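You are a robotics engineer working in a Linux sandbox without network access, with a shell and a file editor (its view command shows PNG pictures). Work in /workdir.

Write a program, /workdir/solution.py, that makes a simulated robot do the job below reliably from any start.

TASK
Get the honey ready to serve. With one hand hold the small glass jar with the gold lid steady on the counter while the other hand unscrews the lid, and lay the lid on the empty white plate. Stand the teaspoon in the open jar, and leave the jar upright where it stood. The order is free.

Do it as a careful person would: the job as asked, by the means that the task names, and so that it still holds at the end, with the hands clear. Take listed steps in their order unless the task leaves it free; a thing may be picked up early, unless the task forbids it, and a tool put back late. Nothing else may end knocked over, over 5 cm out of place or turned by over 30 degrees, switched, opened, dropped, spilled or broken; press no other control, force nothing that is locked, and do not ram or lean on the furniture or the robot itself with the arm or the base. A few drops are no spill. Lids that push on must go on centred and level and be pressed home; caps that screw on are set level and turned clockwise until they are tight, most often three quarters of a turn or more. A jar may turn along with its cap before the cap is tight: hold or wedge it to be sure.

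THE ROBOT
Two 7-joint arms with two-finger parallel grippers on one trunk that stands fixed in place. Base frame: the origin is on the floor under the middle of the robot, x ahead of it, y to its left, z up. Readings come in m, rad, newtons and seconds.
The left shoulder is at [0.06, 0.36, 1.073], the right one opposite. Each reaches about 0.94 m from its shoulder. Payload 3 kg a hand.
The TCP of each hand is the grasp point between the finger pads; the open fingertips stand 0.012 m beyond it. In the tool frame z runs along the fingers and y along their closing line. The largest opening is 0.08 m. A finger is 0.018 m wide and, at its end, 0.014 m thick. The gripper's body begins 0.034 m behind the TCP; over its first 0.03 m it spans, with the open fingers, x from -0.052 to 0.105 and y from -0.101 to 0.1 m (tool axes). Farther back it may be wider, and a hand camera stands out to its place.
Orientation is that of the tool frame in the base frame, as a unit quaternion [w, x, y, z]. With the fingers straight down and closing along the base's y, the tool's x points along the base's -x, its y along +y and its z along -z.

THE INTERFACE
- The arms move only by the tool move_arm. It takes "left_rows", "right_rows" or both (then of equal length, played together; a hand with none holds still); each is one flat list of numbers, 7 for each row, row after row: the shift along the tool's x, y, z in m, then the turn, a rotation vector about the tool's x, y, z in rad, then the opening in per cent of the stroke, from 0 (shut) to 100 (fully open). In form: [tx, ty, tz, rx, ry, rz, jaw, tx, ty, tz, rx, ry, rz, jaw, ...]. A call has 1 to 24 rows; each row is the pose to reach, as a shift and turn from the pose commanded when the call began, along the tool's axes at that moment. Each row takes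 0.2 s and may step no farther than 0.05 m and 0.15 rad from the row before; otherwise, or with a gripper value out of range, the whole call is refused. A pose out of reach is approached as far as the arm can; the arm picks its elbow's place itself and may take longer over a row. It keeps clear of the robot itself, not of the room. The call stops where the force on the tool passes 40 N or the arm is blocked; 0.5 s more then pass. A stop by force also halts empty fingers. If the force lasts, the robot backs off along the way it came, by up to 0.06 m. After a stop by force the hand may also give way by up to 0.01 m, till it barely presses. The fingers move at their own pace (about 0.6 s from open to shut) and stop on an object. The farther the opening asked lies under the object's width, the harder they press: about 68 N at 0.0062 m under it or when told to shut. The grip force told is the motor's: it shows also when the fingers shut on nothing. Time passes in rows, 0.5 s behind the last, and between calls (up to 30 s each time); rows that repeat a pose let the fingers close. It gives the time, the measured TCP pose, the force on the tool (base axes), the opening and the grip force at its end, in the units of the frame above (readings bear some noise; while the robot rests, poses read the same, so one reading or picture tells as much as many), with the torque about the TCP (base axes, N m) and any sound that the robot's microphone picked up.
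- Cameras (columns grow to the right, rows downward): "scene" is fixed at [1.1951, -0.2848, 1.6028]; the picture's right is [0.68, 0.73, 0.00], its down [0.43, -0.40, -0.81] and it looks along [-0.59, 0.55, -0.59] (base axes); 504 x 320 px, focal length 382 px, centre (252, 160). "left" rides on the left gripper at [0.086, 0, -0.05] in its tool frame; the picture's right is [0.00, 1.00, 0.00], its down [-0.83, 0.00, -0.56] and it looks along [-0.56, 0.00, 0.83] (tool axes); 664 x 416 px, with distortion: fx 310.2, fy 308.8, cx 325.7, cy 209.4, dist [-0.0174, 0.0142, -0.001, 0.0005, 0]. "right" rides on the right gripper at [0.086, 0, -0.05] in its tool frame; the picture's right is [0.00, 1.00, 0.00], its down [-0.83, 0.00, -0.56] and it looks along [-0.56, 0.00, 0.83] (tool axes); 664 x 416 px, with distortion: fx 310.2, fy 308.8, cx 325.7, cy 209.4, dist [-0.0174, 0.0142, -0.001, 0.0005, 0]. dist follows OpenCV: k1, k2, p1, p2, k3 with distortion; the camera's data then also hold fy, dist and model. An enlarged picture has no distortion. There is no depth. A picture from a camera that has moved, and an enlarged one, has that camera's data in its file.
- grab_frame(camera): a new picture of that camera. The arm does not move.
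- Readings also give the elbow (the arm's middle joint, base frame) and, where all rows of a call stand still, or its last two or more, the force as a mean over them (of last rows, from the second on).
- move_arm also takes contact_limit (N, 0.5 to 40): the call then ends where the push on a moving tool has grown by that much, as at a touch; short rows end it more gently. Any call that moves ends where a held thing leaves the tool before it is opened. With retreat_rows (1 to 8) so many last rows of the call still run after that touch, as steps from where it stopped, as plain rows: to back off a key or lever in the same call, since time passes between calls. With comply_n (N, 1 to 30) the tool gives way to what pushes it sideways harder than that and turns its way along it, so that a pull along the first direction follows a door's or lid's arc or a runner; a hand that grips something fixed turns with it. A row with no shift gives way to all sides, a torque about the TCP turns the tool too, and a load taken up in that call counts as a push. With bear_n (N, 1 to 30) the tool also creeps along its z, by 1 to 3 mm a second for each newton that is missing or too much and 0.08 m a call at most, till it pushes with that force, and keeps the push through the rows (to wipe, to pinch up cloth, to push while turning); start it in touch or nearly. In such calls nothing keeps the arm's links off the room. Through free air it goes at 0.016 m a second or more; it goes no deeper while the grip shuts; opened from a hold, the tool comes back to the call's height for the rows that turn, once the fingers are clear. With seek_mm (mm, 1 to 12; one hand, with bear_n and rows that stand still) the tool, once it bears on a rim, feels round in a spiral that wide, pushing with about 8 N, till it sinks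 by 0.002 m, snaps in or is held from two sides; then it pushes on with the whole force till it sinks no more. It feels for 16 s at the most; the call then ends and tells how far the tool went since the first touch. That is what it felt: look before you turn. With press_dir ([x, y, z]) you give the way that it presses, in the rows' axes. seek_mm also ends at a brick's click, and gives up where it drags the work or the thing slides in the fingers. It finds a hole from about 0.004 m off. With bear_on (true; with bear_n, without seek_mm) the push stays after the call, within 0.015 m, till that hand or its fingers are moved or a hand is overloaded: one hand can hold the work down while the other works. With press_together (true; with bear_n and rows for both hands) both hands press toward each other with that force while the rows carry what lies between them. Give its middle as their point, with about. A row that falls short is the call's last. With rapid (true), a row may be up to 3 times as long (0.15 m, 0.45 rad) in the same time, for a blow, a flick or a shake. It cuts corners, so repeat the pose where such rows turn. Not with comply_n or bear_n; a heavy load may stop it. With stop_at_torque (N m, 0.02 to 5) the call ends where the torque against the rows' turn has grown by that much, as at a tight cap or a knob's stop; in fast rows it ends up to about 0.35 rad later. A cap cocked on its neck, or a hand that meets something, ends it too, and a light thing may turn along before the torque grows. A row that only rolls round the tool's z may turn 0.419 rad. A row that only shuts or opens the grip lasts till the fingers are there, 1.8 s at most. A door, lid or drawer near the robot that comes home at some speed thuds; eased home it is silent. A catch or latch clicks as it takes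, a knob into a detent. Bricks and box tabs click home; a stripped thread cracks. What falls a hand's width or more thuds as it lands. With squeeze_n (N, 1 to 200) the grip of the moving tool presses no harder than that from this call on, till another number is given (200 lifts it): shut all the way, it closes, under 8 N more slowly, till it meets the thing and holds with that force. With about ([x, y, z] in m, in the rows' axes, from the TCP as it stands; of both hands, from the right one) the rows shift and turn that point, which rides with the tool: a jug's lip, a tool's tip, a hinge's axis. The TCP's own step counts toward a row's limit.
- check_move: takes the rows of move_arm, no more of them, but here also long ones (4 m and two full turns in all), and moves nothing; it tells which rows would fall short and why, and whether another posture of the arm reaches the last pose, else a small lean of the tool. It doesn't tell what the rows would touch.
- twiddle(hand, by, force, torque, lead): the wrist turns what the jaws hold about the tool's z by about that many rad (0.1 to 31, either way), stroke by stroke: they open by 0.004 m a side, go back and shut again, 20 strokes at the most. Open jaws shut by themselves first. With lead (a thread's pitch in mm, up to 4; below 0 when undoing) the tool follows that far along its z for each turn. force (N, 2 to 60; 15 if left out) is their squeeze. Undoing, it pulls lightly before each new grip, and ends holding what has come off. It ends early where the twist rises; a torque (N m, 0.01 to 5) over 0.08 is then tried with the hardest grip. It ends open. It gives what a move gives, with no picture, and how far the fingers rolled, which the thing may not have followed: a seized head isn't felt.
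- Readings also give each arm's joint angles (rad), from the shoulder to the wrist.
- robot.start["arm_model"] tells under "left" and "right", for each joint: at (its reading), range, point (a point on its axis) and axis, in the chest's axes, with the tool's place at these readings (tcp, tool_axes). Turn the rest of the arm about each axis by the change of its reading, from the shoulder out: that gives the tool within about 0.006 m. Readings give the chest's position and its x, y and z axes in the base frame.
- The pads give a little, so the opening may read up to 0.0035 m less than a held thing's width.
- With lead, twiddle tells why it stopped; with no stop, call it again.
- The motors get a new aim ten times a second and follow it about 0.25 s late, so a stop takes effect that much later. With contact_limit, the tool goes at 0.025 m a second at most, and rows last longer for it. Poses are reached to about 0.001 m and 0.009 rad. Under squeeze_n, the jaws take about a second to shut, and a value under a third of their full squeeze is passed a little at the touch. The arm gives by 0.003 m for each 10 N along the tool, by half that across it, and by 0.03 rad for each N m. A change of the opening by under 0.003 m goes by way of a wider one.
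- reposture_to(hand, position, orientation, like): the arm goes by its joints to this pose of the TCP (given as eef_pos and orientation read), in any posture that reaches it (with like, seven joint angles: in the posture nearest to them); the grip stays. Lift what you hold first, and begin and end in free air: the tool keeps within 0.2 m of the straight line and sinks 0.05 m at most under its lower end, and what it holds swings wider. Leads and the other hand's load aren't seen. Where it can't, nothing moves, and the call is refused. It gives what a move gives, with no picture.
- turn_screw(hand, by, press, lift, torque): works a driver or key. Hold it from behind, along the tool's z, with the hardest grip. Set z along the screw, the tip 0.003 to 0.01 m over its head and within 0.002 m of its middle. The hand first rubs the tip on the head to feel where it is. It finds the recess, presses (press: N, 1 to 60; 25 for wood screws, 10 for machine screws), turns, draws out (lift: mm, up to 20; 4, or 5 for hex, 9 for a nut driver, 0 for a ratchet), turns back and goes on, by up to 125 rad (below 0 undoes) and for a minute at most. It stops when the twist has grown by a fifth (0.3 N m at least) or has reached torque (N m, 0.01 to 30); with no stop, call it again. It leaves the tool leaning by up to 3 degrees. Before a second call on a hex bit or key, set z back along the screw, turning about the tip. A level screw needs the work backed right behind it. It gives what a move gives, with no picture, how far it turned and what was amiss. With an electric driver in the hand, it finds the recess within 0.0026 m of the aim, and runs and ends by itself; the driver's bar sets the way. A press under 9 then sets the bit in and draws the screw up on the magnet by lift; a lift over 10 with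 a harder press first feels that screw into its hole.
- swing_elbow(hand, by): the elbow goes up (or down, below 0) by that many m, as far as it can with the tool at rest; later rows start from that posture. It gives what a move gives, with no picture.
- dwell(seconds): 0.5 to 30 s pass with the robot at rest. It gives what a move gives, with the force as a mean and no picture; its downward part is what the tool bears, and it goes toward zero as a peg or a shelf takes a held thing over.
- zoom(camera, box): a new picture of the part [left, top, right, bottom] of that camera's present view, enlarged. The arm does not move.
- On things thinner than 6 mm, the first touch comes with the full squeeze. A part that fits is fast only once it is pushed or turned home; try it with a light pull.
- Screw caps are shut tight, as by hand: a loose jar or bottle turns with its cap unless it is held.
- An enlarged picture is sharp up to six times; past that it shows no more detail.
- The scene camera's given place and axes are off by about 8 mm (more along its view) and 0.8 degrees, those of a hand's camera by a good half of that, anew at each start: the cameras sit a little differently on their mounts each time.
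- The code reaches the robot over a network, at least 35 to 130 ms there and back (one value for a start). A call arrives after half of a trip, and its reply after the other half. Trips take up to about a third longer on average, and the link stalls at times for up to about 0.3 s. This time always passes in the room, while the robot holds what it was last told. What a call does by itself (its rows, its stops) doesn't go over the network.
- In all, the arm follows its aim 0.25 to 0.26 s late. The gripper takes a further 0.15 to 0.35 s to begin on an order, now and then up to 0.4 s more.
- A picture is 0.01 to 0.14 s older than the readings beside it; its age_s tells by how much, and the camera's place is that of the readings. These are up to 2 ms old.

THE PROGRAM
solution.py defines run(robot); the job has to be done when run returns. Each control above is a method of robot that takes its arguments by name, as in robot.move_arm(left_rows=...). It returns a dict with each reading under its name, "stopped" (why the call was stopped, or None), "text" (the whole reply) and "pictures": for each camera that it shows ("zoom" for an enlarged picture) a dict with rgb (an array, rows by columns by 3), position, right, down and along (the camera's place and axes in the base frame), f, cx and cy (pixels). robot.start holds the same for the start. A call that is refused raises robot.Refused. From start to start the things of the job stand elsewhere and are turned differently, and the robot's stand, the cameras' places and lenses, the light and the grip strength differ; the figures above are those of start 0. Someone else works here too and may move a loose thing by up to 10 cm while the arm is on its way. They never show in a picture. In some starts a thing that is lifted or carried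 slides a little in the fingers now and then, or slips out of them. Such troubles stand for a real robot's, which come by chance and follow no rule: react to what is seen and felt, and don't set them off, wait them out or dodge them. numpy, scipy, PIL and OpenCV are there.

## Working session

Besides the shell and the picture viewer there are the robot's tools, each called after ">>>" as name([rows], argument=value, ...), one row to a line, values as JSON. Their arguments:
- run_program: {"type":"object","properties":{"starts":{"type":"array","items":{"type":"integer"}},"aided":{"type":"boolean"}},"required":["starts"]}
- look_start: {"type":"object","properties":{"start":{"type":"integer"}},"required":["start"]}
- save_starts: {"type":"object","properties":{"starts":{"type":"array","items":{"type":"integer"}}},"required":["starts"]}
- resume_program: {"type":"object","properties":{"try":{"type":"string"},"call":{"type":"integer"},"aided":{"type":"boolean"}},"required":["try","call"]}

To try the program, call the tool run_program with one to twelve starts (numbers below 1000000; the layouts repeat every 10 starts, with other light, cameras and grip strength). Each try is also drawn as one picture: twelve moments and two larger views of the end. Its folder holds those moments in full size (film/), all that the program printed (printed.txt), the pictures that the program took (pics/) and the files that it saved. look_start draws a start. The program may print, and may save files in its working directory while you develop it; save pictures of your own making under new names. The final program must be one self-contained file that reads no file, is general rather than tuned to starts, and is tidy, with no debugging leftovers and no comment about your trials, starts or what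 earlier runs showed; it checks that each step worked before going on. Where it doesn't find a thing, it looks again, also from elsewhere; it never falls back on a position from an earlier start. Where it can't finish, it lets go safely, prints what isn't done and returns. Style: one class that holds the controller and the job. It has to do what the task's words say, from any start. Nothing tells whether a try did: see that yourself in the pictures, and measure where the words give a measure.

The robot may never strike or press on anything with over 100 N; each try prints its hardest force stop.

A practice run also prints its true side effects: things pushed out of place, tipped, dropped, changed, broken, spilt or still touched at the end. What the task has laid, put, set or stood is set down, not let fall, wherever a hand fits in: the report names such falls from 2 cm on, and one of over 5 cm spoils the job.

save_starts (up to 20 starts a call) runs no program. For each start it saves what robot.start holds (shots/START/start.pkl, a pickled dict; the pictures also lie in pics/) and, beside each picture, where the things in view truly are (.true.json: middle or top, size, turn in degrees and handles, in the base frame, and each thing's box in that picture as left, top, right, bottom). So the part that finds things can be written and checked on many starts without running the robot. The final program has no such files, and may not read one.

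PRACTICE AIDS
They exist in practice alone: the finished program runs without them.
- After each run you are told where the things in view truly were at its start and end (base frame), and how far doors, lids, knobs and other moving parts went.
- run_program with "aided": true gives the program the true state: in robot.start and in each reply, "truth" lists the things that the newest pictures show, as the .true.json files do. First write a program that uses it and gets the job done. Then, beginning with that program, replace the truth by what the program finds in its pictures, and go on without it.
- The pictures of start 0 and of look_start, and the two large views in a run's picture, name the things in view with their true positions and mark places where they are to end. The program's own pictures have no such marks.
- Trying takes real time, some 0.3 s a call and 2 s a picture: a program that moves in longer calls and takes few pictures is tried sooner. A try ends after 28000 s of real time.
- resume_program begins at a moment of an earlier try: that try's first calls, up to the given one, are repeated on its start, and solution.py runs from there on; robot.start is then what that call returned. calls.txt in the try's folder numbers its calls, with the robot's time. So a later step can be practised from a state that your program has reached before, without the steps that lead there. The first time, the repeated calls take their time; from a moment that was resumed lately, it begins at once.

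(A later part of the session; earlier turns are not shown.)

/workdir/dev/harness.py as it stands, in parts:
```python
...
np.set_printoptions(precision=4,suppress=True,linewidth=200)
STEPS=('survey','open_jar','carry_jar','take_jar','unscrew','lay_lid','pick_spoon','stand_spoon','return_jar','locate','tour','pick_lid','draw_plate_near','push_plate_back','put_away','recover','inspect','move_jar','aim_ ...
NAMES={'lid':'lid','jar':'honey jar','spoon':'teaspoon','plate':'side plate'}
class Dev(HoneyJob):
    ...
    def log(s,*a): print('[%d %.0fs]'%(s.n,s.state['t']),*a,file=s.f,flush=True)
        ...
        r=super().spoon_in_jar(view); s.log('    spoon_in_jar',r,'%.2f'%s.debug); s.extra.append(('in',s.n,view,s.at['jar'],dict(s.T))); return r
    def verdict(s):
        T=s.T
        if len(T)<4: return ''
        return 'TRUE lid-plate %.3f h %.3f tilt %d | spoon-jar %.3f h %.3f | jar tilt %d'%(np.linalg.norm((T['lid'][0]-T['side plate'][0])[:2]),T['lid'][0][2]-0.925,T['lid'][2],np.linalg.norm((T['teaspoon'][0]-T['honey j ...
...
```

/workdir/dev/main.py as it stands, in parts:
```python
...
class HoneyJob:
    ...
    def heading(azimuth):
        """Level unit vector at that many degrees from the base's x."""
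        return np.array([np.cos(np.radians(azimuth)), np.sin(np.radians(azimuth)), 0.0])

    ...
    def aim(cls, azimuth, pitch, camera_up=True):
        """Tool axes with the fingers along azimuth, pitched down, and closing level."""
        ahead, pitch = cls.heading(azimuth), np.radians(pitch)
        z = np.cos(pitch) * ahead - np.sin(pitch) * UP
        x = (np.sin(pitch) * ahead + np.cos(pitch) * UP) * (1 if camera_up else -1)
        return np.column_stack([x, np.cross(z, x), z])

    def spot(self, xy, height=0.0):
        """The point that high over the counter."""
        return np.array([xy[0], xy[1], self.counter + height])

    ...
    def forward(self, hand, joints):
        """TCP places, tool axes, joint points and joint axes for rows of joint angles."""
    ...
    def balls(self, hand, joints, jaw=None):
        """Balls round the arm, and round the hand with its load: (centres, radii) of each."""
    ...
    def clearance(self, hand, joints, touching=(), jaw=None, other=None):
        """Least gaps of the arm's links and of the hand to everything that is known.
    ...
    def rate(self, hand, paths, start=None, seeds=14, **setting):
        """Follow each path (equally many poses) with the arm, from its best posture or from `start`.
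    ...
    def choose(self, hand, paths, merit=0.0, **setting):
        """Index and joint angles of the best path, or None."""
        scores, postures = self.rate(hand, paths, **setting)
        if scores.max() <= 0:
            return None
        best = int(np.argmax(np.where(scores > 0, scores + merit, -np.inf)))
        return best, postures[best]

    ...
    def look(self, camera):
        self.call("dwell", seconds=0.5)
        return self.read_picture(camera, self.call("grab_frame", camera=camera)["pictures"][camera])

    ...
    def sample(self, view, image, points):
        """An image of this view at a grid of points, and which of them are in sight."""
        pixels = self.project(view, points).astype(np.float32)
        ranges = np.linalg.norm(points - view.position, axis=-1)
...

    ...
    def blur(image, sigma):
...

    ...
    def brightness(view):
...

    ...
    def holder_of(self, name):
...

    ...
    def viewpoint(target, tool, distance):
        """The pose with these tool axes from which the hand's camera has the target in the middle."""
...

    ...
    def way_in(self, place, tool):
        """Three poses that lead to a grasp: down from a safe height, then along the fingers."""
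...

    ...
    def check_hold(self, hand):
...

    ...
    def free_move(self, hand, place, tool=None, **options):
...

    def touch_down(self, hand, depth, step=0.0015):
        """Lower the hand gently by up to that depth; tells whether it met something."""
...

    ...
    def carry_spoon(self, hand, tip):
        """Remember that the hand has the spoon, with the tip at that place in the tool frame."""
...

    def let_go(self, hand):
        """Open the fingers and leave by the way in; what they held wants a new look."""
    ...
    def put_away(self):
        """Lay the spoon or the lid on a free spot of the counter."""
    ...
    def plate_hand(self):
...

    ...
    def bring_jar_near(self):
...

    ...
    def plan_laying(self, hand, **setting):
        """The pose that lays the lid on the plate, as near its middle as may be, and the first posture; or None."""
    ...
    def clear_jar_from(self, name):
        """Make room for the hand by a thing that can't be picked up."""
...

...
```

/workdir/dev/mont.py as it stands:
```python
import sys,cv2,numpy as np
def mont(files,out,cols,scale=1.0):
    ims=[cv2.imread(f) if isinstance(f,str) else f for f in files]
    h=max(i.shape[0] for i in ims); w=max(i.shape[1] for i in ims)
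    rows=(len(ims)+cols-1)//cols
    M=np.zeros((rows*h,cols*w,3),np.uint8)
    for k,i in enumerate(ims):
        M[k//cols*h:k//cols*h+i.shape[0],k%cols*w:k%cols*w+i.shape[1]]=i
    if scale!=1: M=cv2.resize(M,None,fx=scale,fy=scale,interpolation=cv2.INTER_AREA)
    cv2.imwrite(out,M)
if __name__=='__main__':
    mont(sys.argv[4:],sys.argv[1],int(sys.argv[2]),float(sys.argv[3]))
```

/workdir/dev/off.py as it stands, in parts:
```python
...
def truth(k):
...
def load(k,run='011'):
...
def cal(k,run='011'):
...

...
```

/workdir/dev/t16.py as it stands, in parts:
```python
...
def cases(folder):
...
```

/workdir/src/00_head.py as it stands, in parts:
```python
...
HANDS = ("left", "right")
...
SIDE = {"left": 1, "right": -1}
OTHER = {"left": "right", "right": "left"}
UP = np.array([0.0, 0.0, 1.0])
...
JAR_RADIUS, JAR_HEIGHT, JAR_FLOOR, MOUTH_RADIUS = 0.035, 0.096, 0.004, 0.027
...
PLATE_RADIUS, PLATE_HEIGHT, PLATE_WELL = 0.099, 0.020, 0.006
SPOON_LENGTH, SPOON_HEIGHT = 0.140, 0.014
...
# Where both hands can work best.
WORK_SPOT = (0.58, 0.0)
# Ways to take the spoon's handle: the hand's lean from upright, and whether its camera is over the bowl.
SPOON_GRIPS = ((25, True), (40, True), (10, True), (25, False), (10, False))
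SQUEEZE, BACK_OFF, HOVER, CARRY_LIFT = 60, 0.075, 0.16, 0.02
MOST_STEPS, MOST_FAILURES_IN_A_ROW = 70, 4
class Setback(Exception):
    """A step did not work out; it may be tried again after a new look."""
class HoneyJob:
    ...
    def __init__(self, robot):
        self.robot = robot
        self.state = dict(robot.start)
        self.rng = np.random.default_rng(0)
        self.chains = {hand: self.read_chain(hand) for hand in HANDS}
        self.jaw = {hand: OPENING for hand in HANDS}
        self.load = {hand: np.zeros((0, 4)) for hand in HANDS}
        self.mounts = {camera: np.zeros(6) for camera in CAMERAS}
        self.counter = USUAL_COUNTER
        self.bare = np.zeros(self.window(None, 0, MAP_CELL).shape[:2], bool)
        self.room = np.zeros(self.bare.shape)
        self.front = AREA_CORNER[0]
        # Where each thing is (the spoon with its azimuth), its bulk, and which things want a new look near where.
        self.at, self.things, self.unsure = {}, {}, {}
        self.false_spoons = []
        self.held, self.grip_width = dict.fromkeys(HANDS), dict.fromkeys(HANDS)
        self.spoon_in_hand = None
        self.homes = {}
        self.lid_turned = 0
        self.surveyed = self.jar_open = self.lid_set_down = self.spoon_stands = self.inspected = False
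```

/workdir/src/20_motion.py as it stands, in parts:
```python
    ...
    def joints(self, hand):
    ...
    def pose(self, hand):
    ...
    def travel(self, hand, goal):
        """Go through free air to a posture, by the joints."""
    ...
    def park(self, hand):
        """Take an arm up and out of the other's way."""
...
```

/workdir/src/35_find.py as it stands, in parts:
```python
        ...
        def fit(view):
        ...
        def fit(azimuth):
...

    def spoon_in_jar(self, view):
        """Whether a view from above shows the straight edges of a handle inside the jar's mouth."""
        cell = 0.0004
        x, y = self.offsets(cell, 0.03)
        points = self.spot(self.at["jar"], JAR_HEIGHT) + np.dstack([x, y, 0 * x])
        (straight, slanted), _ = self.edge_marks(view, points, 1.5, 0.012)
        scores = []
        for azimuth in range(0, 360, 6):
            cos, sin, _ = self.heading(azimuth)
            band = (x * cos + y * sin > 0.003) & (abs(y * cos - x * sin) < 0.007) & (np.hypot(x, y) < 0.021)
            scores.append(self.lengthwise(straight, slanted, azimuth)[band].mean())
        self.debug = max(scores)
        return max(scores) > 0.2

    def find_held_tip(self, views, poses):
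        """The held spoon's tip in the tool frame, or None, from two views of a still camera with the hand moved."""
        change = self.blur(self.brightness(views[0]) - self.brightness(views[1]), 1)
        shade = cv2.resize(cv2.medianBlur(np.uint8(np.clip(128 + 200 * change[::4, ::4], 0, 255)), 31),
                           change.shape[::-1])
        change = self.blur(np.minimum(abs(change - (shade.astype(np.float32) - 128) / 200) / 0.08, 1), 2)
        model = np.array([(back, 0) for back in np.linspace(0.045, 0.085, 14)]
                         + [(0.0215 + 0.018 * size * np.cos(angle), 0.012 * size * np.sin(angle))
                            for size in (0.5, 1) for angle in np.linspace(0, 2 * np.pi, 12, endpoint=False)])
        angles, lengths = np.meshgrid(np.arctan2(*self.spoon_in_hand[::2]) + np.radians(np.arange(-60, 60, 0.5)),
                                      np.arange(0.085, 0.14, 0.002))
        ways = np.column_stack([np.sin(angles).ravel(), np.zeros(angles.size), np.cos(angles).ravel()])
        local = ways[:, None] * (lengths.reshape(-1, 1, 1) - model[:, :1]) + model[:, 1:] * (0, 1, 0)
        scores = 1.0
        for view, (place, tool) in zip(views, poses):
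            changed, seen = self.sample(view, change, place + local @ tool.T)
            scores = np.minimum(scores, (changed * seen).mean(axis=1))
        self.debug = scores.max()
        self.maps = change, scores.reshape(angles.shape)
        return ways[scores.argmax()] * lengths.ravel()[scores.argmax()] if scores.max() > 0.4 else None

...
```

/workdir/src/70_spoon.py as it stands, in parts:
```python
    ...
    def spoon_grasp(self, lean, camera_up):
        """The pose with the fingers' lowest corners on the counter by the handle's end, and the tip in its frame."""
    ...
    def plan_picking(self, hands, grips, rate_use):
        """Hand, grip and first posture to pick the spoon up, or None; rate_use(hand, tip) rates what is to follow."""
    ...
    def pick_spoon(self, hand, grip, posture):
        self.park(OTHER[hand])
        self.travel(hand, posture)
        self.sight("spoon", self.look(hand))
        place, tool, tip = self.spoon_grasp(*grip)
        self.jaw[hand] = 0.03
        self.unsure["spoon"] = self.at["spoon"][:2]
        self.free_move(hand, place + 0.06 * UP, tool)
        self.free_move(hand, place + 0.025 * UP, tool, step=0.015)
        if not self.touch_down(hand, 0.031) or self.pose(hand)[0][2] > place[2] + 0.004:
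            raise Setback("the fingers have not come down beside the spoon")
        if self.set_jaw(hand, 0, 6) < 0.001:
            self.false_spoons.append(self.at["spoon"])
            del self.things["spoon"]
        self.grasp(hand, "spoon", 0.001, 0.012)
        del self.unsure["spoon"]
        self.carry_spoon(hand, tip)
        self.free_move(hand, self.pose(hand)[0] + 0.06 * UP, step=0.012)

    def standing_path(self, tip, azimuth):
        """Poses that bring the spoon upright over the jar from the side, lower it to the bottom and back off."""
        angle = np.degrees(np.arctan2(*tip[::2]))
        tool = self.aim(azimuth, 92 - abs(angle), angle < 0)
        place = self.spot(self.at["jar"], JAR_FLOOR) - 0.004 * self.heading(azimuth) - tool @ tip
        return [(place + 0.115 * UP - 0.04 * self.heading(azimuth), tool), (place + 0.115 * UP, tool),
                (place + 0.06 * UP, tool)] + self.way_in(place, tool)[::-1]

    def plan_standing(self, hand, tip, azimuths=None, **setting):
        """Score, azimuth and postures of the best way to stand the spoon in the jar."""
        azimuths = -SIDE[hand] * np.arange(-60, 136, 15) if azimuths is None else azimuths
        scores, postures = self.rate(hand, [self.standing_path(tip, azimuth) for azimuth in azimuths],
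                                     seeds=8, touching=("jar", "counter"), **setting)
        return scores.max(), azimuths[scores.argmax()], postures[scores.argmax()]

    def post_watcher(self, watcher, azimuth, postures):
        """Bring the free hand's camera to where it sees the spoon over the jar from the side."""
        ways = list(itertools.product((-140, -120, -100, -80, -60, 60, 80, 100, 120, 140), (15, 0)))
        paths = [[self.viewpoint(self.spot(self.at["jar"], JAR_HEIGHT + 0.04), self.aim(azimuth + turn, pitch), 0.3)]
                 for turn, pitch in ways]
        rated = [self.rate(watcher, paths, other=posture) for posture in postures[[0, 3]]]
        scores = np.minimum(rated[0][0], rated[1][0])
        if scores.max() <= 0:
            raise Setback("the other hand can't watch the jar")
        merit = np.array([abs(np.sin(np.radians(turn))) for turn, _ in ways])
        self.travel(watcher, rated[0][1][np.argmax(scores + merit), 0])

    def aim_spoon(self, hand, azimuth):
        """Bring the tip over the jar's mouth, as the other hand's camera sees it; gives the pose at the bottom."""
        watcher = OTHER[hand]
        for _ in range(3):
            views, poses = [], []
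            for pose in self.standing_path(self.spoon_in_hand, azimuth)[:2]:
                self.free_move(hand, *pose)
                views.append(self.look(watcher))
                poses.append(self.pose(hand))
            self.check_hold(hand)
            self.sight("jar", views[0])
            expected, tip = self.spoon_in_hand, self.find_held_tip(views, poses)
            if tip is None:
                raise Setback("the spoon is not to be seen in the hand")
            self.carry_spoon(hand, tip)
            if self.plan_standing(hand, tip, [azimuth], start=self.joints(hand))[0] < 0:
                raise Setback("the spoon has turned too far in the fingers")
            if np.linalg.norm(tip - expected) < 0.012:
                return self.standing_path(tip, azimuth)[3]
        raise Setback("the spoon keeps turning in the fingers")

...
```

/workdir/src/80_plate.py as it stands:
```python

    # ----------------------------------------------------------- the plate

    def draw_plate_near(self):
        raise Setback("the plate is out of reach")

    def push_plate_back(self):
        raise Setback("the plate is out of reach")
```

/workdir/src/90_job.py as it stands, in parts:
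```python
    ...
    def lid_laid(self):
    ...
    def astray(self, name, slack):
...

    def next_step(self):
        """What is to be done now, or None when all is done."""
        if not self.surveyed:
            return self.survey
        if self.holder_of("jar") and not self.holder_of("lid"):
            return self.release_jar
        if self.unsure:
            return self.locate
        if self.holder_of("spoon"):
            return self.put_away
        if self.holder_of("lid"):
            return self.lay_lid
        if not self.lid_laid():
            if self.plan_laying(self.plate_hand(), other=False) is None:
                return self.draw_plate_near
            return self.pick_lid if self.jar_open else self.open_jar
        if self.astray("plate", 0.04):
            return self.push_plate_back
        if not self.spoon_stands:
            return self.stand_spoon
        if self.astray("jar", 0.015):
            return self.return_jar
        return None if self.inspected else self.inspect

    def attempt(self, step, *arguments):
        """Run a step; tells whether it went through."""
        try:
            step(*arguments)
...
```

View /workdir/dev/m.png

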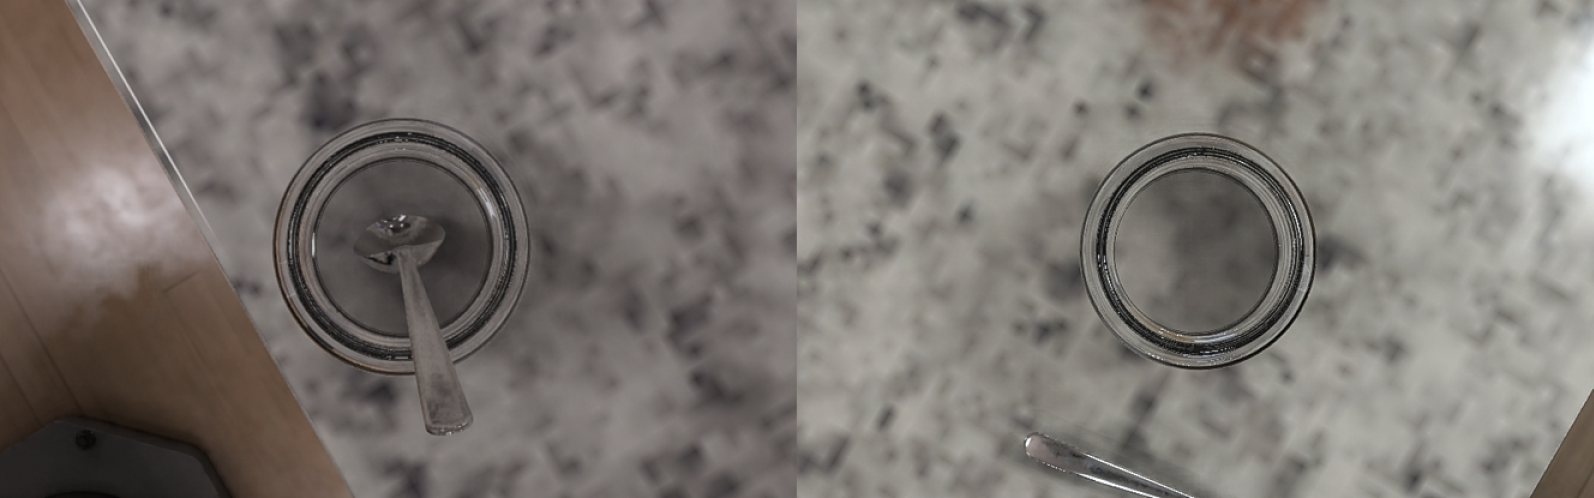

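```bash
cd /workdir/dev && cat > t19.py <<'EOF'
from t16 import *
def feats(j,view,jar):
    radii,angles=np.meshgrid(np.arange(0,0.036,0.0003),np.arange(0,360,1.0))
    pts=j.spot(jar,JAR_HEIGHT)+np.dstack([radii*np.cos(np.radians(angles)),radii*np.sin(np.radians(angles)),0*radii])
    b=j.brightness(view)
    crisp=abs(j.blur(b,1.2)-j.blur(b,2.5))
    c,_=j.sample(view,crisp,pts)
    r=radii[0]
    # weakest link along a ray from the middle to the rim
    wide=cv2.dilate(np.vstack([c[-20:],c,c[:20]]),np.ones((9,1)))[20:-20]
    inner=c[:,(r>0.004)&(r<0.019)]
    ray=inner.mean(axis=1)
    pb,_=j.sample(view,j.blur(b,0.7),pts)
    d=abs(np.diff(pb,axis=1))[:,(r[1:]>0.022)&(r[1:]<0.031)].mean(axis=1)
    d=np.convolve(np.r_[d[-4:],d,d[:4]],np.ones(9)/9,'valid')
    return dict(p50=np.median(inner),p95=np.percentile(inner,95),p98=np.percentile(inner,98),ray=ray.max(),gap=d.min()/np.median(d))
if __name__=='__main__':
  for f in sys.argv[1:]:
    j,E=cases(f)
    for e in E:
        if e[0]=='in':
            T=e[4]; true='teaspoon' in T and np.linalg.norm((T['teaspoon'][0]-T['honey jar'][0])[:2])<0.025
            print(f,true,{k:round(float(v),4) for k,v in feats(j,e[2],e[3]).items()})
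EOF
python3 t19.py 022_start10 022_start16
```

```text
022_start10 True {'p50': 0.0102, 'p95': 0.0934, 'p98': 0.1369, 'ray': 0.0634, 'gap': 0.0573}
022_start16 False {'p50': 0.0036, 'p95': 0.015, 'p98': 0.0221, 'ray': 0.011, 'gap': 0.7271}
```

```bash
cd /workdir/dev && cat > t20.py <<'EOF'
from off import *
for k in (2,12):
    T={}
    for c in ('scene','left','right'):
        for o in json.load(open(f'/workdir/shots/{k}/pics/000_{c}.true.json'))['things']:
            if 'centre' in o: T[o['name']]=o
    print(k,{n:(o['centre']) for n,o in T.items()})
j,V=cal(2); j.room[:]=1
sh=j.chains['left']['points'][1]; pl=np.array([1.112,0.196]); print(sh,j.counter,np.linalg.norm(pl-sh[:2]))
az=np.degrees(np.arctan2(*(pl-sh[:2])[::-1]))
for h in (0.02,0.04):
  for pitch in (20,25,30,35,40,46,50,54,58,62):
    ds=np.arange(0.85,0.96,0.003)
    paths=[[(j.spot(sh[:2]+d*j.heading(az)[:2],h),j.aim(az,pitch))] for d in ds]
    sc,q=j.rate('left',paths,other=False,touching=('counter',))
    ok=np.flatnonzero(sc>0)
    if len(ok): print(h,pitch,ds[ok[-1]].round(3),q[ok[-1],0].round(2),np.round(j.clearance('left',q[ok[-1]],other=False),3).ravel())
EOF
python3 t20.py
```

```text
2 {'honey jar': [0.844, 0.137, 0.973], 'side plate': [1.112, 0.196, 0.935], 'teaspoon': [0.677, -0.071, 0.932]}
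12 {'honey jar': [0.844, 0.137, 0.973], 'side plate': [1.112, 0.196, 0.935], 'teaspoon': [0.677, -0.071, 0.932], 'lid': [0.844, 0.137, 1.017]}
[0.0603 0.3599 1.0732] 0.924856469550033 1.0644205289865467
0.02 20 0.907 [ 0.38  1.35 -0.33  0.6   1.82 -0.03  1.68] [ 0.022 -0.012]
0.02 25 0.904 [ 0.5   1.31 -0.57  0.79  1.74  0.09  1.97] [ 0.018 -0.007]
0.02 30 0.883 [ 0.52  1.15 -0.48  1.01  1.63  0.09  1.97] [ 0.036 -0.001]
0.02 35 0.853 [ 0.51  1.   -0.38  1.22  1.49  0.07  1.99] [0.051 0.005]
0.02 40 0.928 [ 0.02  1.33  0.32  0.64 -0.5   0.34 -2.95] [0.021 0.009]
0.02 46 0.922 [ 0.16  1.27 -0.01  0.66  0.01  0.45 -3.15] [0.052 0.009]
0.02 50 0.916 [ 0.06  1.26  0.24  0.65 -0.31  0.55 -3.04] [0.063 0.009]
0.02 54 0.91 [ 0.19  1.25 -0.1   0.62  0.12  0.65 -3.18] [0.08  0.009]
0.02 58 0.901 [ 0.19  1.22 -0.1   0.64  0.12  0.72 -3.18] [0.093 0.009]
0.02 62 0.892 [ 0.1   1.22  0.16  0.62 -0.18  0.82 -3.09] [0.095 0.009]
0.04 20 0.916 [ 0.42  1.37 -0.49  0.61  1.66  0.02  1.98] [0.019 0.008]
0.04 25 0.904 [ 0.41  1.21 -0.32  0.83  1.47  0.01  2.  ] [0.036 0.013]
0.04 30 0.916 [ 0.19  1.16 -0.03  0.96  0.2  -0.03 -3.3 ] [0.015 0.019]
0.04 35 0.934 [ 0.22  1.32 -0.15  0.63  0.25  0.24 -3.25] [0.034 0.025]
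0.04 40 0.931 [ 0.18  1.29 -0.05  0.62  0.08  0.36 -3.17] [0.05  0.029]
0.04 46 0.925 [ 0.16  1.28 -0.02  0.58  0.02  0.51 -3.15] [0.072 0.029]
0.04 50 0.919 [ 0.1   1.28  0.15  0.56 -0.18  0.61 -3.09] [0.085 0.029]
0.04 54 0.91 [ 0.02  1.25  0.37  0.6  -0.44  0.7  -3.02] [0.091 0.029]
0.04 58 0.901 [ 0.18  1.2  -0.06  0.63  0.07  0.76 -3.16] [0.098 0.029]
0.04 62 0.892 [ 0.15  1.2   0.    0.6  -0.    0.86 -3.14] [0.097 0.029]
```

>>> look_start(start=2)

```text
t: 0.0
left_eef_pos: [0.4724, 0.2077, 1.2903]
left_orientation: [0.0, 0.0, 1.0, 0.0]
left_ft_force: [-0.8, -0.3, 0.7]
left_torque: [-0.01, -0.02, -0.01]
left_gripper_width: 0.0801
left_gripper_force: 0.0
left_joint angles: [0.169, -0.347, 0.145, 1.871, 0.049, 1.614, 0.307]
left_elbow: [0.0254, 0.3555, 1.3984]
right_eef_pos: [0.5543, -0.2295, 1.2485]
right_orientation: [0.0, 0.0, 1.0, 0.0]
right_ft_force: [-0.1, 0.7, 0.7]
right_torque: [0.0, 0.01, -0.01]
right_gripper_width: 0.0801
right_gripper_force: 0.1
right_joint angles: [0.148, -0.148, 0.099, 1.784, 0.016, 1.506, 0.246]
right_elbow: [0.0918, -0.3488, 1.3974]
chest position: [0.0002, -0.0001, 1.0732]
chest axes: [[1.0, -0.0002, 0.0], [0.0002, 1.0, 0.0], [0.0, 0.0, 1.0]]
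pictures: runs/025_start2/pics/000_scene.png, runs/025_start2/pics/000_right.png, runs/025_start2/pics/000_left.png
```

```bash
cd /workdir && python3 dev/mont.py dev/m.png 2 1.2 runs/025_start2/pics/000_scene.png runs/025_start2/pics/000_left.png runs/025_start2/pics/000_right.png
```

```text
(no output)
```

View /workdir/dev/m.png

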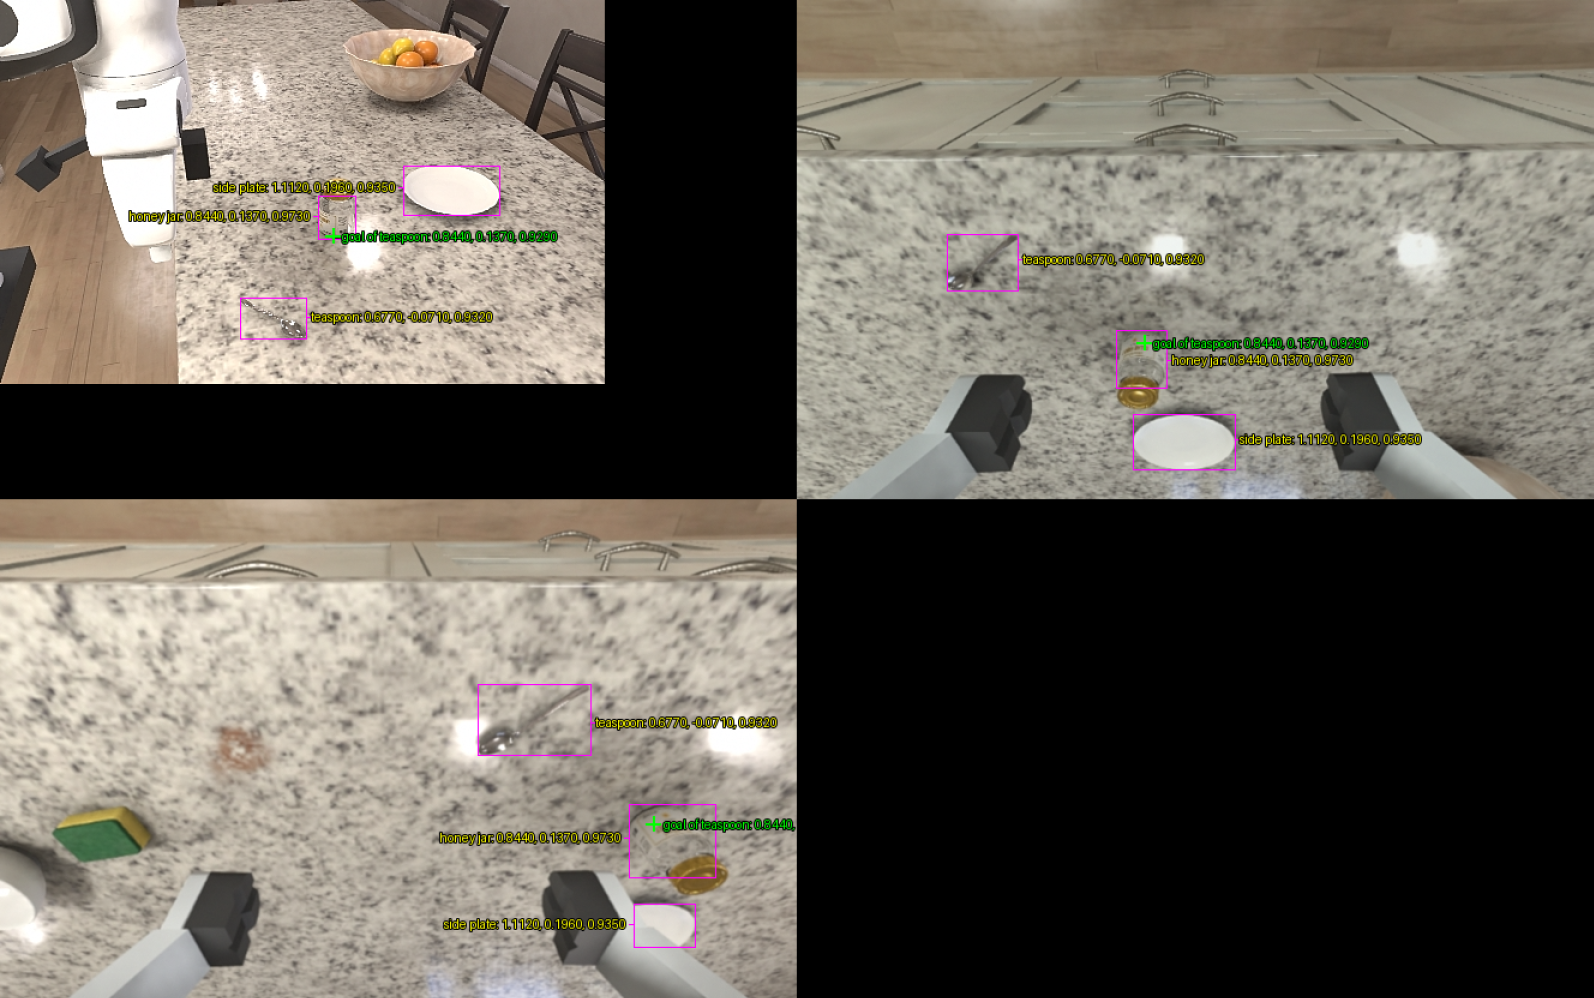

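```bash
cd /workdir/dev && cat > t21.py <<'EOF'
from off import *
from scipy.optimize import minimize
j,V=cal(2); j.room[:]=1; h='left'; ch=j.chains[h]
sh=ch['points'][1]; pl=np.array([1.112,0.196]); u=(pl-sh[:2])/np.linalg.norm(pl-sh[:2])
print(ch['low'],ch['high']); print(np.linalg.norm(np.diff(np.vstack([ch['points'],ch['tcp']]),axis=0),axis=1))
def corners(q):
    p,t,_,_=j.forward(h,q); c=np.array([(x,y,0.012) for x in(-0.009,0.009) for y in(-0.054,-0.04,0.04,0.054)])
    return p[0]+c@t[0].T,p[0],t[0]
res=[]
for seed in range(60):
    rng=np.random.default_rng(seed); k=rng.choice([0,3,4,7])
    q0=np.array([0.2,1.2,0,0.6,0,0.5,0])+rng.uniform(-1,1,7)*[0.2,0.1,1.5,0.1,2.6,0.5,2.6]; q0[6]+= (ch['low'][6]+ch['high'][6])/2
    f=lambda q:-(corners(q)[0][k,:2]-sh[:2])@u
    cons=[dict(type='eq',fun=lambda q:[corners(q)[0][k,2]-j.counter-0.02,np.cross(np.append(u,0),np.append(corners(q)[0][k,:2]-sh[:2],0))[2]]),
          dict(type='ineq',fun=lambda q:np.concatenate([(c[0,:,2]-r-j.counter-m) for (c,r),m in zip(j.balls(h,q),(0.008,0.002))]))]
    r=minimize(f,q0,constraints=cons,bounds=list(zip(ch['low']+0.04,ch['high']-0.04)),method='SLSQP')
    if r.success:
        c,p,t=corners(r.x); res.append((-r.fun,k,r.x.round(2),'tcp',np.linalg.norm(p[:2]-sh[:2]).round(3),(p[2]-j.counter).round(3),'z az',np.degrees(np.arctan2(t[1,2],t[0,2])-np.arctan2(u[1],u[0])).round(),'pitch',np.degrees(-np.arcsin(t[2,2])).round(),'y up',t[2,1].round(2),'x up',t[2,0].round(2)))
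for r in sorted(res,key=lambda r:-r[0])[:14]: print(*r)
EOF
python3 t21.py
```

```text
[-2.8623 -1.7279 -2.8623  0.1047 -2.8623 -0.576  -3.6477] [2.8623 1.7279 2.8623 3.0369 2.8623 3.1241 2.0769]
[0.     0.316  0.0826 0.3927 0.     0.1386 0.1   ]
0.9669275510181895 0 [0.12 1.42 0.12 0.41 1.68 0.57 1.59] tcp 0.934 0.048 z az -33.0 pitch 5.0 y up 0.34 x up 0.94
0.9669078274348282 0 [0.08 1.43 0.28 0.4  1.52 0.55 1.59] tcp 0.934 0.048 z az -33.0 pitch 5.0 y up 0.34 x up 0.94
0.9638779814650761 4 [-0.05  1.51  0.9   0.51 -0.5   0.34 -3.61] tcp 0.933 0.02 z az -21.0 pitch 32.0 y up 0.03 x up 0.85
0.9638779466825124 4 [-0.05  1.51  0.9   0.51 -0.5   0.34 -3.61] tcp 0.933 0.02 z az -21.0 pitch 32.0 y up 0.03 x up 0.85
0.9638779462058158 4 [-0.05  1.51  0.9   0.51 -0.5   0.34 -3.61] tcp 0.933 0.02 z az -21.0 pitch 32.0 y up 0.03 x up 0.85
0.9629225745022066 7 [ 0.29  1.42 -0.56  0.47  0.08  0.55 -2.38] tcp 0.924 0.017 z az 26.0 pitch 41.0 y up 0.08 x up 0.75
0.962922559818159 7 [ 0.29  1.42 -0.57  0.47  0.08  0.55 -2.38] tcp 0.924 0.017 z az 26.0 pitch 41.0 y up 0.08 x up 0.75
0.9629225511589886 7 [ 0.29  1.42 -0.57  0.47  0.08  0.55 -2.38] tcp 0.924 0.017 z az 26.0 pitch 41.0 y up 0.08 x up 0.75
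0.9629225386893915 7 [ 0.29  1.42 -0.57  0.47  0.08  0.55 -2.38] tcp 0.924 0.017 z az 26.0 pitch 41.0 y up 0.08 x up 0.75
0.9624891636919618 7 [ 0.18  1.38 -0.15  0.46 -0.46  0.59 -2.21] tcp 0.923 0.017 z az 27.0 pitch 41.0 y up 0.08 x up 0.75
0.9609776746667222 7 [ 0.38  1.69 -1.76  0.37  1.39  0.73 -2.51] tcp 0.921 0.017 z az 28.0 pitch 40.0 y up 0.08 x up 0.76
0.9606940689781412 3 [ 0.29  1.41 -0.55  0.47 -0.01  0.55 -2.12] tcp 0.924 0.023 z az 28.0 pitch 39.0 y up 0.21 x up 0.74
0.9606762091937489 3 [ 0.31  1.43 -0.63  0.47  0.1   0.55 -2.15] tcp 0.925 0.023 z az 28.0 pitch 39.0 y up 0.21 x up 0.74
0.9594754633400753 3 [ 0.01  1.42  0.6   0.44 -1.39  0.73 -1.8 ] tcp 0.921 0.023 z az 31.0 pitch 38.0 y up 0.21 x up 0.76
```

```bash
cd /workdir && python3 - <<'EOF'
import re
def sub(path,old,new):
    s=open(path).read(); assert s.count(old)==1,(path,old,s.count(old)); open(path,'w').write(s.replace(old,new))
def replace_def(path,name,new):
    s=open(path).read()
    m=re.search(r'    def '+name+r'\(.*?(?=\n    def |\n    @|\n    # ---|\Z)',s,re.S); assert m,name
    open(path,'w').write(s[:m.start()]+new.strip('\n')+'\n'+s[m.end():])
replace_def('src/35_find.py','spoon_in_jar','''
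    def spoon_in_jar(self, view):
        """Whether a view from above shows crisp detail inside the jar and a handle that hides part of its rim."""
        radii = np.arange(0.004, 0.031, 0.0003)
        ways = np.array([self.heading(azimuth) for azimuth in range(-4, 364)])
        points = self.spot(self.at["jar"], JAR_HEIGHT) + ways[:, None] * radii[:, None]
        bright = self.brightness(view)
        detail, _ = self.sample(view, abs(self.blur(bright, 1.2) - self.blur(bright, 2.5)), points[:, radii < 0.019])
        rim, _ = self.sample(view, self.blur(bright, 0.7), points[:, radii > 0.022])
        rings = np.convolve(abs(np.diff(rim, axis=1)).mean(axis=1), np.ones(9), "valid")
        self.debug = np.percentile(detail, 95), np.median(detail), rings.min() / np.median(rings)
        return bool(np.percentile(detail, 95) > 0.03 and rings.min() < 0.45 * np.median(rings))
''')
replace_def('src/35_find.py','find_held_tip','''
    def find_held_tip(self, empty, view, pose):
        """The held spoon's tip in the tool frame, or None, by what it adds to a still camera's empty view."""
        change = self.blur(self.brightness(view) - self.brightness(empty), 0.8)
        shade = cv2.medianBlur(np.uint8(np.clip(128 + 200 * change[::4, ::4], 0, 255)), 25).astype(np.float32)
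        change = np.minimum(abs(change - cv2.resize((shade - 128) / 200, change.shape[::-1])) / 0.08, 1)
        cell = 0.002
        angles = np.arctan2(*self.spoon_in_hand[::2]) + np.radians(np.arange(-70, 45))
        along, across = np.meshgrid(np.arange(80) * cell, np.arange(-13, 14) * cell, indexing="ij")
        fits = []
        for sin, cos in zip(np.sin(angles), np.cos(angles)):
            local = np.dstack([along * sin + across * cos, 0 * along, along * cos - across * sin])
            strip, _ = self.sample(view, change, pose[0] + local @ pose[1].T)
            middle, near, left, right = (strip[:, 12:15].mean(axis=1), strip[:, 8:19].max(axis=1),
                                         strip[:, :4].mean(axis=1), strip[:, -4:].mean(axis=1))
            for end in range(42, 71):
                bowl, beyond = slice(end - 18, end - 1), slice(end + 1, end + 8)
                stands_out = middle[bowl].mean() - max(left[bowl].mean(), right[bowl].mean()) - middle[beyond].mean()
                fits.append((stands_out * near[14:end - 18].mean(), end * cell * np.array([sin, 0, cos])))
        score, tip = max(fits, key=lambda fit: fit[0])
        self.debug = score
        self.maps = change
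        return tip if score > 0.3 else None
''')
sub('src/70_spoon.py','''        return [(place + 0.115 * UP - 0.04 * self.heading(azimuth), tool), (place + 0.115 * UP, tool),''','''        return [(place + 0.115 * UP - 0.09 * self.heading(azimuth), tool), (place + 0.115 * UP, tool),''')
replace_def('src/70_spoon.py','plan_standing','''
    def plan_standing(self, hand, tip, azimuths=None, **setting):
        """Score, azimuth and postures of the best way to stand the spoon in the jar, best with the hand crosswise."""
        azimuths = -SIDE[hand] * np.arange(-60, 136, 15) if azimuths is None else np.array(azimuths)
        scores, postures = self.rate(hand, [self.standing_path(tip, azimuth) for azimuth in azimuths],
                                     seeds=8, touching=("jar", "counter"), **setting)
        scores += (scores > 0) * 0.3 * (1 + np.cos(np.radians(azimuths + 65 * SIDE[hand])))
        return scores.max(), azimuths[scores.argmax()], postures[scores.argmax()]
''')
replace_def('src/70_spoon.py','post_watcher','''
    def post_watcher(self, watcher, azimuth, postures):
        """Bring the free hand's camera to where it sees the spoon over the jar, best aslant from the front."""
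        ways = list(itertools.product((-140, -125, -110, -95, -80, 80, 95, 110, 125, 140), (15, 0)))
        paths = [[self.viewpoint(self.spot(self.at["jar"], JAR_HEIGHT + 0.04), self.aim(azimuth + turn, pitch), 0.3)]
                 for turn, pitch in ways]
        rated = [self.rate(watcher, paths, other=posture) for posture in postures[[0, 3]]]
        scores = np.minimum(rated[0][0], rated[1][0])
        if scores.max() <= 0:
            raise Setback("the other hand can't watch the jar")
        merit = np.array([-abs(abs(turn) - 120) / 30 for turn, _ in ways])
        merit += self.rng.uniform(0, self.tries_with_spoon - 1, len(ways))
        self.travel(watcher, rated[0][1][np.argmax(np.where(scores > 0, scores + merit, -np.inf)), 0])
''')
replace_def('src/70_spoon.py','aim_spoon','''
    def aim_spoon(self, hand, azimuth):
        """Bring the tip over the jar's mouth, as the other hand's camera sees it; gives the pose at the bottom."""
        empty = self.look(OTHER[hand])
        self.sight("jar", empty)
        for _ in range(3):
            self.free_move(hand, *self.standing_path(self.spoon_in_hand, azimuth)[1])
            expected, tip = self.spoon_in_hand, self.find_held_tip(empty, self.look(OTHER[hand]), self.pose(hand))
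            self.check_hold(hand)
            if tip is None:
                raise Setback("the spoon is not to be seen in the hand")
            self.carry_spoon(hand, tip)
            if self.plan_standing(hand, tip, [azimuth], start=self.joints(hand))[0] < 0:
                raise Setback("the spoon has turned too far in the fingers")
            if np.linalg.norm(tip - expected) < 0.015:
                return self.standing_path(tip, azimuth)[3]
        raise Setback("the spoon keeps turning in the fingers")
''')
replace_def('src/70_spoon.py','stand_spoon','''
    def fetch_spoon(self):
        """Pick the spoon up in a way that lets it be stood in the jar."""
        plan = self.plan_picking(HANDS, SPOON_GRIPS, lambda hand, tip: self.plan_standing(hand, tip, other=False)[0])
        if plan is not None:
            return self.pick_spoon(*plan)
        tip = self.spoon_grasp(*SPOON_GRIPS[0])[2]
        if all(self.plan_standing(hand, tip, other=False)[0] < 0 for hand in HANDS):
            return self.bring_jar_near()
        return self.clear_jar_from("spoon")

    def stand_spoon(self):
        hand = self.holder_of("spoon")
        self.tries_with_spoon += 1
        score, azimuth, postures = self.plan_standing(hand, self.spoon_in_hand, other=False)
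        if score < 0:
            return self.put_away()
        if self.tries_with_spoon > 1:
            self.park(OTHER[hand])
        self.travel(hand, postures[0])
        self.post_watcher(OTHER[hand], azimuth, postures)
        place, tool = self.aim_spoon(hand, azimuth)
        self.free_move(hand, place + 0.11 * UP, tool)
        if self.touch_down(hand, 0.085, step=0.005):
            raise Setback("the spoon has met the jar's rim")
        if not self.touch_down(hand, 0.045):
            raise Setback("the spoon has not met the jar's bottom")
        self.let_go(hand)
        self.things["jar"].append((*self.at["jar"], 0.045, self.counter + SPOON_LENGTH))
''')
sub('src/70_spoon.py','''        self.carry_spoon(hand, tip)
        self.free_move(hand, self.pose(hand)[0] + 0.06 * UP, step=0.012)''','''        self.carry_spoon(hand, tip)
        self.tries_with_spoon = 0
        self.free_move(hand, self.pose(hand)[0] + 0.06 * UP, step=0.012)''')
sub('src/00_head.py','self.spoon_in_hand = None','self.spoon_in_hand, self.tries_with_spoon = None, 0')
sub('src/00_head.py','SQUEEZE, BACK_OFF,','RAKE_GRIPS = ((44, True), (36, True))\nSQUEEZE, BACK_OFF,')
open('src/80_plate.py','w').write('''
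    # ----------------------------------------------------------- the plate

    def raking_path(self, tip, short):
        """Poses that put the spoon's tip in the plate, that far short of its middle, and draw the plate within reach."""
        away = self.at["plate"] - self.chains[self.plate_hand()]["points"][1, :2]
        azimuth, distance = np.degrees(np.arctan2(*away[::-1])), np.linalg.norm(away)
        ahead, tool = self.heading(azimuth), self.aim(azimuth, np.degrees(np.arctan2(*tip[::2])) + 14)
        place = self.spot(self.at["plate"], PLATE_WELL + 0.005) - short * ahead - tool @ tip
        drawn = place - max(distance - HANDY_DISTANCE, 0.02) * ahead
        sight = self.aim(azimuth, 40)
        return [(place - 0.06 * ahead + 0.12 * UP, sight), (place + 0.025 * UP, tool), (place, tool), (drawn, tool),
                (drawn + 0.025 * UP, tool), (drawn - 0.03 * ahead + 0.12 * UP, sight)]

    def plan_raking(self, hand, tip, **setting):
        """Score, shortfall and first posture of the best way to draw the plate near with the spoon."""
        shorts = np.array([0.04, 0.05, 0.06])
        scores, postures = self.rate(hand, [self.raking_path(tip, short) for short in shorts],
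                                     touching=("plate", "spoon"), jaw=0, **setting)
        best = np.argmax(scores > 0)
        return scores[best], shorts[best], postures[best, 0]

    def fetch_rake(self):
        """Pick the spoon up in a way that lets it reach the plate."""
        plan = self.plan_picking([self.plate_hand()], RAKE_GRIPS,
                                 lambda hand, tip: self.plan_raking(hand, tip, other=False)[0])
        if plan is not None:
            return self.pick_spoon(*plan)
        if self.astray("jar", 0.05):
            raise Setback("the plate is out of reach")
        return self.bring_jar_near()

    def draw_plate_near(self):
        hand = self.holder_of("spoon")
        self.tries_with_spoon += 1
        score, short, posture = self.plan_raking(hand, self.spoon_in_hand)
        if score < 0:
            return self.put_away()
        self.travel(hand, posture)
        self.sight("plate", self.look(hand))
        self.homes.setdefault("plate", self.at["plate"])
        _, above, place, drawn, _, sight = self.raking_path(self.spoon_in_hand, short)
        self.free_move(hand, *above, step=0.02)
        if not self.touch_down(hand, 0.035):
            raise Setback("the spoon has not met the plate")
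        self.unsure["plate"] = self.at["plate"]
        self.free_move(hand, self.pose(hand)[0] + drawn[0] - place[0], step=0.004, contact_limit=12)
        self.free_move(hand, self.pose(hand)[0] + 0.025 * UP, step=0.006)
        self.free_move(hand, *sight)
        self.at["plate"] = self.at["plate"] + (drawn[0] - place[0])[:2]
        self.sight("plate", self.look(hand))

    def pushing_path(self, short):
        """Poses in which two fingertips push the plate by its rim to that far short of where it stood."""
        way = self.homes["plate"] - self.at["plate"]
        azimuth = np.degrees(np.arctan2(*way[::-1]))
        ahead, tool = self.heading(azimuth), self.aim(azimuth, 42)
        first = self.spot(self.at["plate"], 0.025) - (PLATE_RADIUS + 0.03) * ahead
        last = self.spot(self.homes["plate"], 0.025) - (PLATE_RADIUS + 0.01 + short) * ahead
        return [(first + 0.12 * UP, tool), (first, tool), (last, tool)] + self.way_in(last - 0.015 * ahead, tool)[::-1]

    def push_plate_back(self):
        hand = self.plate_hand()
        self.park(OTHER[hand])
        shorts = np.arange(0, 0.04, 0.004)
        choice = self.choose(hand, [self.pushing_path(short) for short in shorts], merit=-100 * shorts,
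                             touching=("plate", "lid"), jaw=0.03)
        if choice is None:
            raise Setback("the plate can't be pushed back")
        self.travel(hand, choice[1][0])
        self.sight("plate", self.look(hand))
        _, first, last, clear, *_ = self.pushing_path(shorts[choice[0]])
        self.jaw[hand] = 0.03
        self.free_move(hand, first[0] + 0.03 * UP, first[1], step=0.02)
        self.free_move(hand, *first, step=0.004, contact_limit=3)
        self.unsure.update(plate=self.homes["plate"], lid=self.homes["plate"])
        self.free_move(hand, *last, step=0.004, contact_limit=12)
        self.free_move(hand, *clear, step=0.006)
        self.let_go(hand)
''')
sub('src/00_head.py','WORK_SPOT = (0.58, 0.0)','WORK_SPOT, HANDY_DISTANCE = (0.58, 0.0), 0.915')
replace_def('src/90_job.py','next_step','''
    def next_step(self):
        """What is to be done now, or None when all is done."""
        if not self.surveyed:
            return self.survey
        if self.holder_of("jar") and not self.holder_of("lid"):
            return self.release_jar
        if self.unsure:
            return self.locate
        if self.holder_of("lid"):
            return self.lay_lid
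        plate_too_far = not self.lid_laid() and self.plan_laying(self.plate_hand(), other=False) is None
        spoon_next = self.lid_laid() and not self.astray("plate", 0.042) and not self.spoon_stands
        if self.holder_of("spoon"):
            if self.tries_with_spoon == 2 or not (plate_too_far or spoon_next):
                return self.put_away
            return self.draw_plate_near if plate_too_far else self.stand_spoon
        if plate_too_far:
            return self.fetch_rake
        if not self.lid_laid():
            return self.pick_lid if self.jar_open else self.open_jar
        if not self.spoon_stands:
            return self.fetch_spoon if spoon_next else self.push_plate_back
        if self.astray("jar", 0.015):
            return self.return_jar
        return None if self.inspected else self.inspect
''')
sub('dev/harness.py',"'post_watcher')","'post_watcher','fetch_spoon','fetch_rake')")
s=open('dev/harness.py').read()
a=s.index('    def find_held_tip'); b=s.index('    def verdict')
s=s[:a]+'''    def find_held_tip(s,empty,view,pose):
        r=super().find_held_tip(empty,view,pose); true=None
        if 'teaspoon' in s.T:
            p,t=pose; true=t.T@(s.T['teaspoon'][0]-p)
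        ang=lambda v: None if v is None else (round(float(np.degrees(np.arctan2(v[0],v[2]))),1),round(float(np.linalg.norm(v)),4))
        s.log('    held_tip expected',ang(s.spoon_in_hand),'found',ang(r),'true centre',ang(true),'y',None if true is None else true[1].round(4),'score %.2f'%s.debug)
        s.extra.append(('tip',s.n,empty,view,pose,s.spoon_in_hand,true)); return r
    def spoon_in_jar(s,view):
        r=super().spoon_in_jar(view); s.log('    spoon_in_jar',r,np.round(s.debug,3)); s.extra.append(('in',s.n,view,s.at['jar'],dict(s.T))); return r
'''+s[b:]
open('dev/harness.py','w').write(s)
EOF
dev/build.sh; cat > solution.py <<'EOF'
import sys; sys.path.insert(0,'/workdir/dev')
from harness import run
EOF
python3 -c "import sys; sys.path.insert(0,'dev'); import harness"
```

```text
(no output)
```

>>> run_program(starts=[2,16], aided=true)

```text
start 2: the program ran to its end; ended at 151 s after 73 calls; force stops 0; side effects: none; picture: runs/026_start2/film.png
truly, at the start (base frame, m): honey jar middle [0.844, 0.137, 0.973], turned -74.0 degrees; side plate middle [1.112, 0.196, 0.935], turned 111.0 degrees; teaspoon middle [0.677, -0.071, 0.932], turned -54.0 degrees; honey jar top [0.844, 0.137, 0.929], turned -74.0 degrees
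truly, at the end (base frame, m): honey jar middle [0.844, 0.136, 0.973], turned -74.0 degrees; side plate middle [1.112, 0.196, 0.935], turned 111.0 degrees; teaspoon middle [0.677, -0.071, 0.932], turned -54.0 degrees; honey jar top [0.844, 0.136, 0.929], turned -74.0 degrees
Setback: the plate is out of reach
Setback: the plate is out of reach
Setback: the plate is out of reach
Setback: the plate is out of reach
Not done: unscrewing the lid; laying the lid on the plate; standing the spoon in the jar; leaving the jar where it stood; a last look at it all.
calls 73 cpu 53 TRUE lid-plate 0.275 h 0.092 tilt 0 | spoon-jar 0.266 h 0.007 | jar tilt 0

start 16: the program ran to its end; ended at 779 s after 438 calls; force stops 0; side effects: teaspoon on the floor; picture: runs/026_start16/film.png
truly, at the start (base frame, m): honey jar middle [0.57, -0.165, 0.973], turned -2.0 degrees; side plate middle [0.635, 0.213, 0.935], turned -86.0 degrees; teaspoon middle [0.76, -0.077, 0.932], turned 127.0 degrees; honey jar top [0.57, -0.165, 0.929], turned -2.0 degrees; lid middle [0.57, -0.165, 1.017], turned -2.0 degrees
truly, at the end (base frame, m): honey jar middle [0.57, -0.165, 0.973], turned -2.0 degrees; side plate middle [0.635, 0.213, 0.935], turned -86.0 degrees; teaspoon middle [0.484, -0.169, 0.007], turned -94.0 degrees; honey jar top [0.57, -0.165, 0.929], turned -2.0 degrees; lid middle [0.634, 0.211, 0.938], turned -103.0 degrees
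Setback: the spoon is not to be seen in the hand
Setback: the spoon is not to be seen in the hand
Setback: the spoon has slipped out of the right hand
Setback: the spoon has slipped out of the right hand
Setback: the spoon is not to be seen
Setback: the spoon is not to be seen
Setback: the spoon is not to be seen where it was
Setback: the spoon is not to be seen
Setback: the spoon is not to be seen
Setback: the spoon is not to be seen
Not done: standing the spoon in the jar; a last look at it all.
calls 438 cpu 218 TRUE lid-plate 0.002 h 0.013 tilt 0 | spoon-jar 0.086 h -0.918 | jar tilt 0
```

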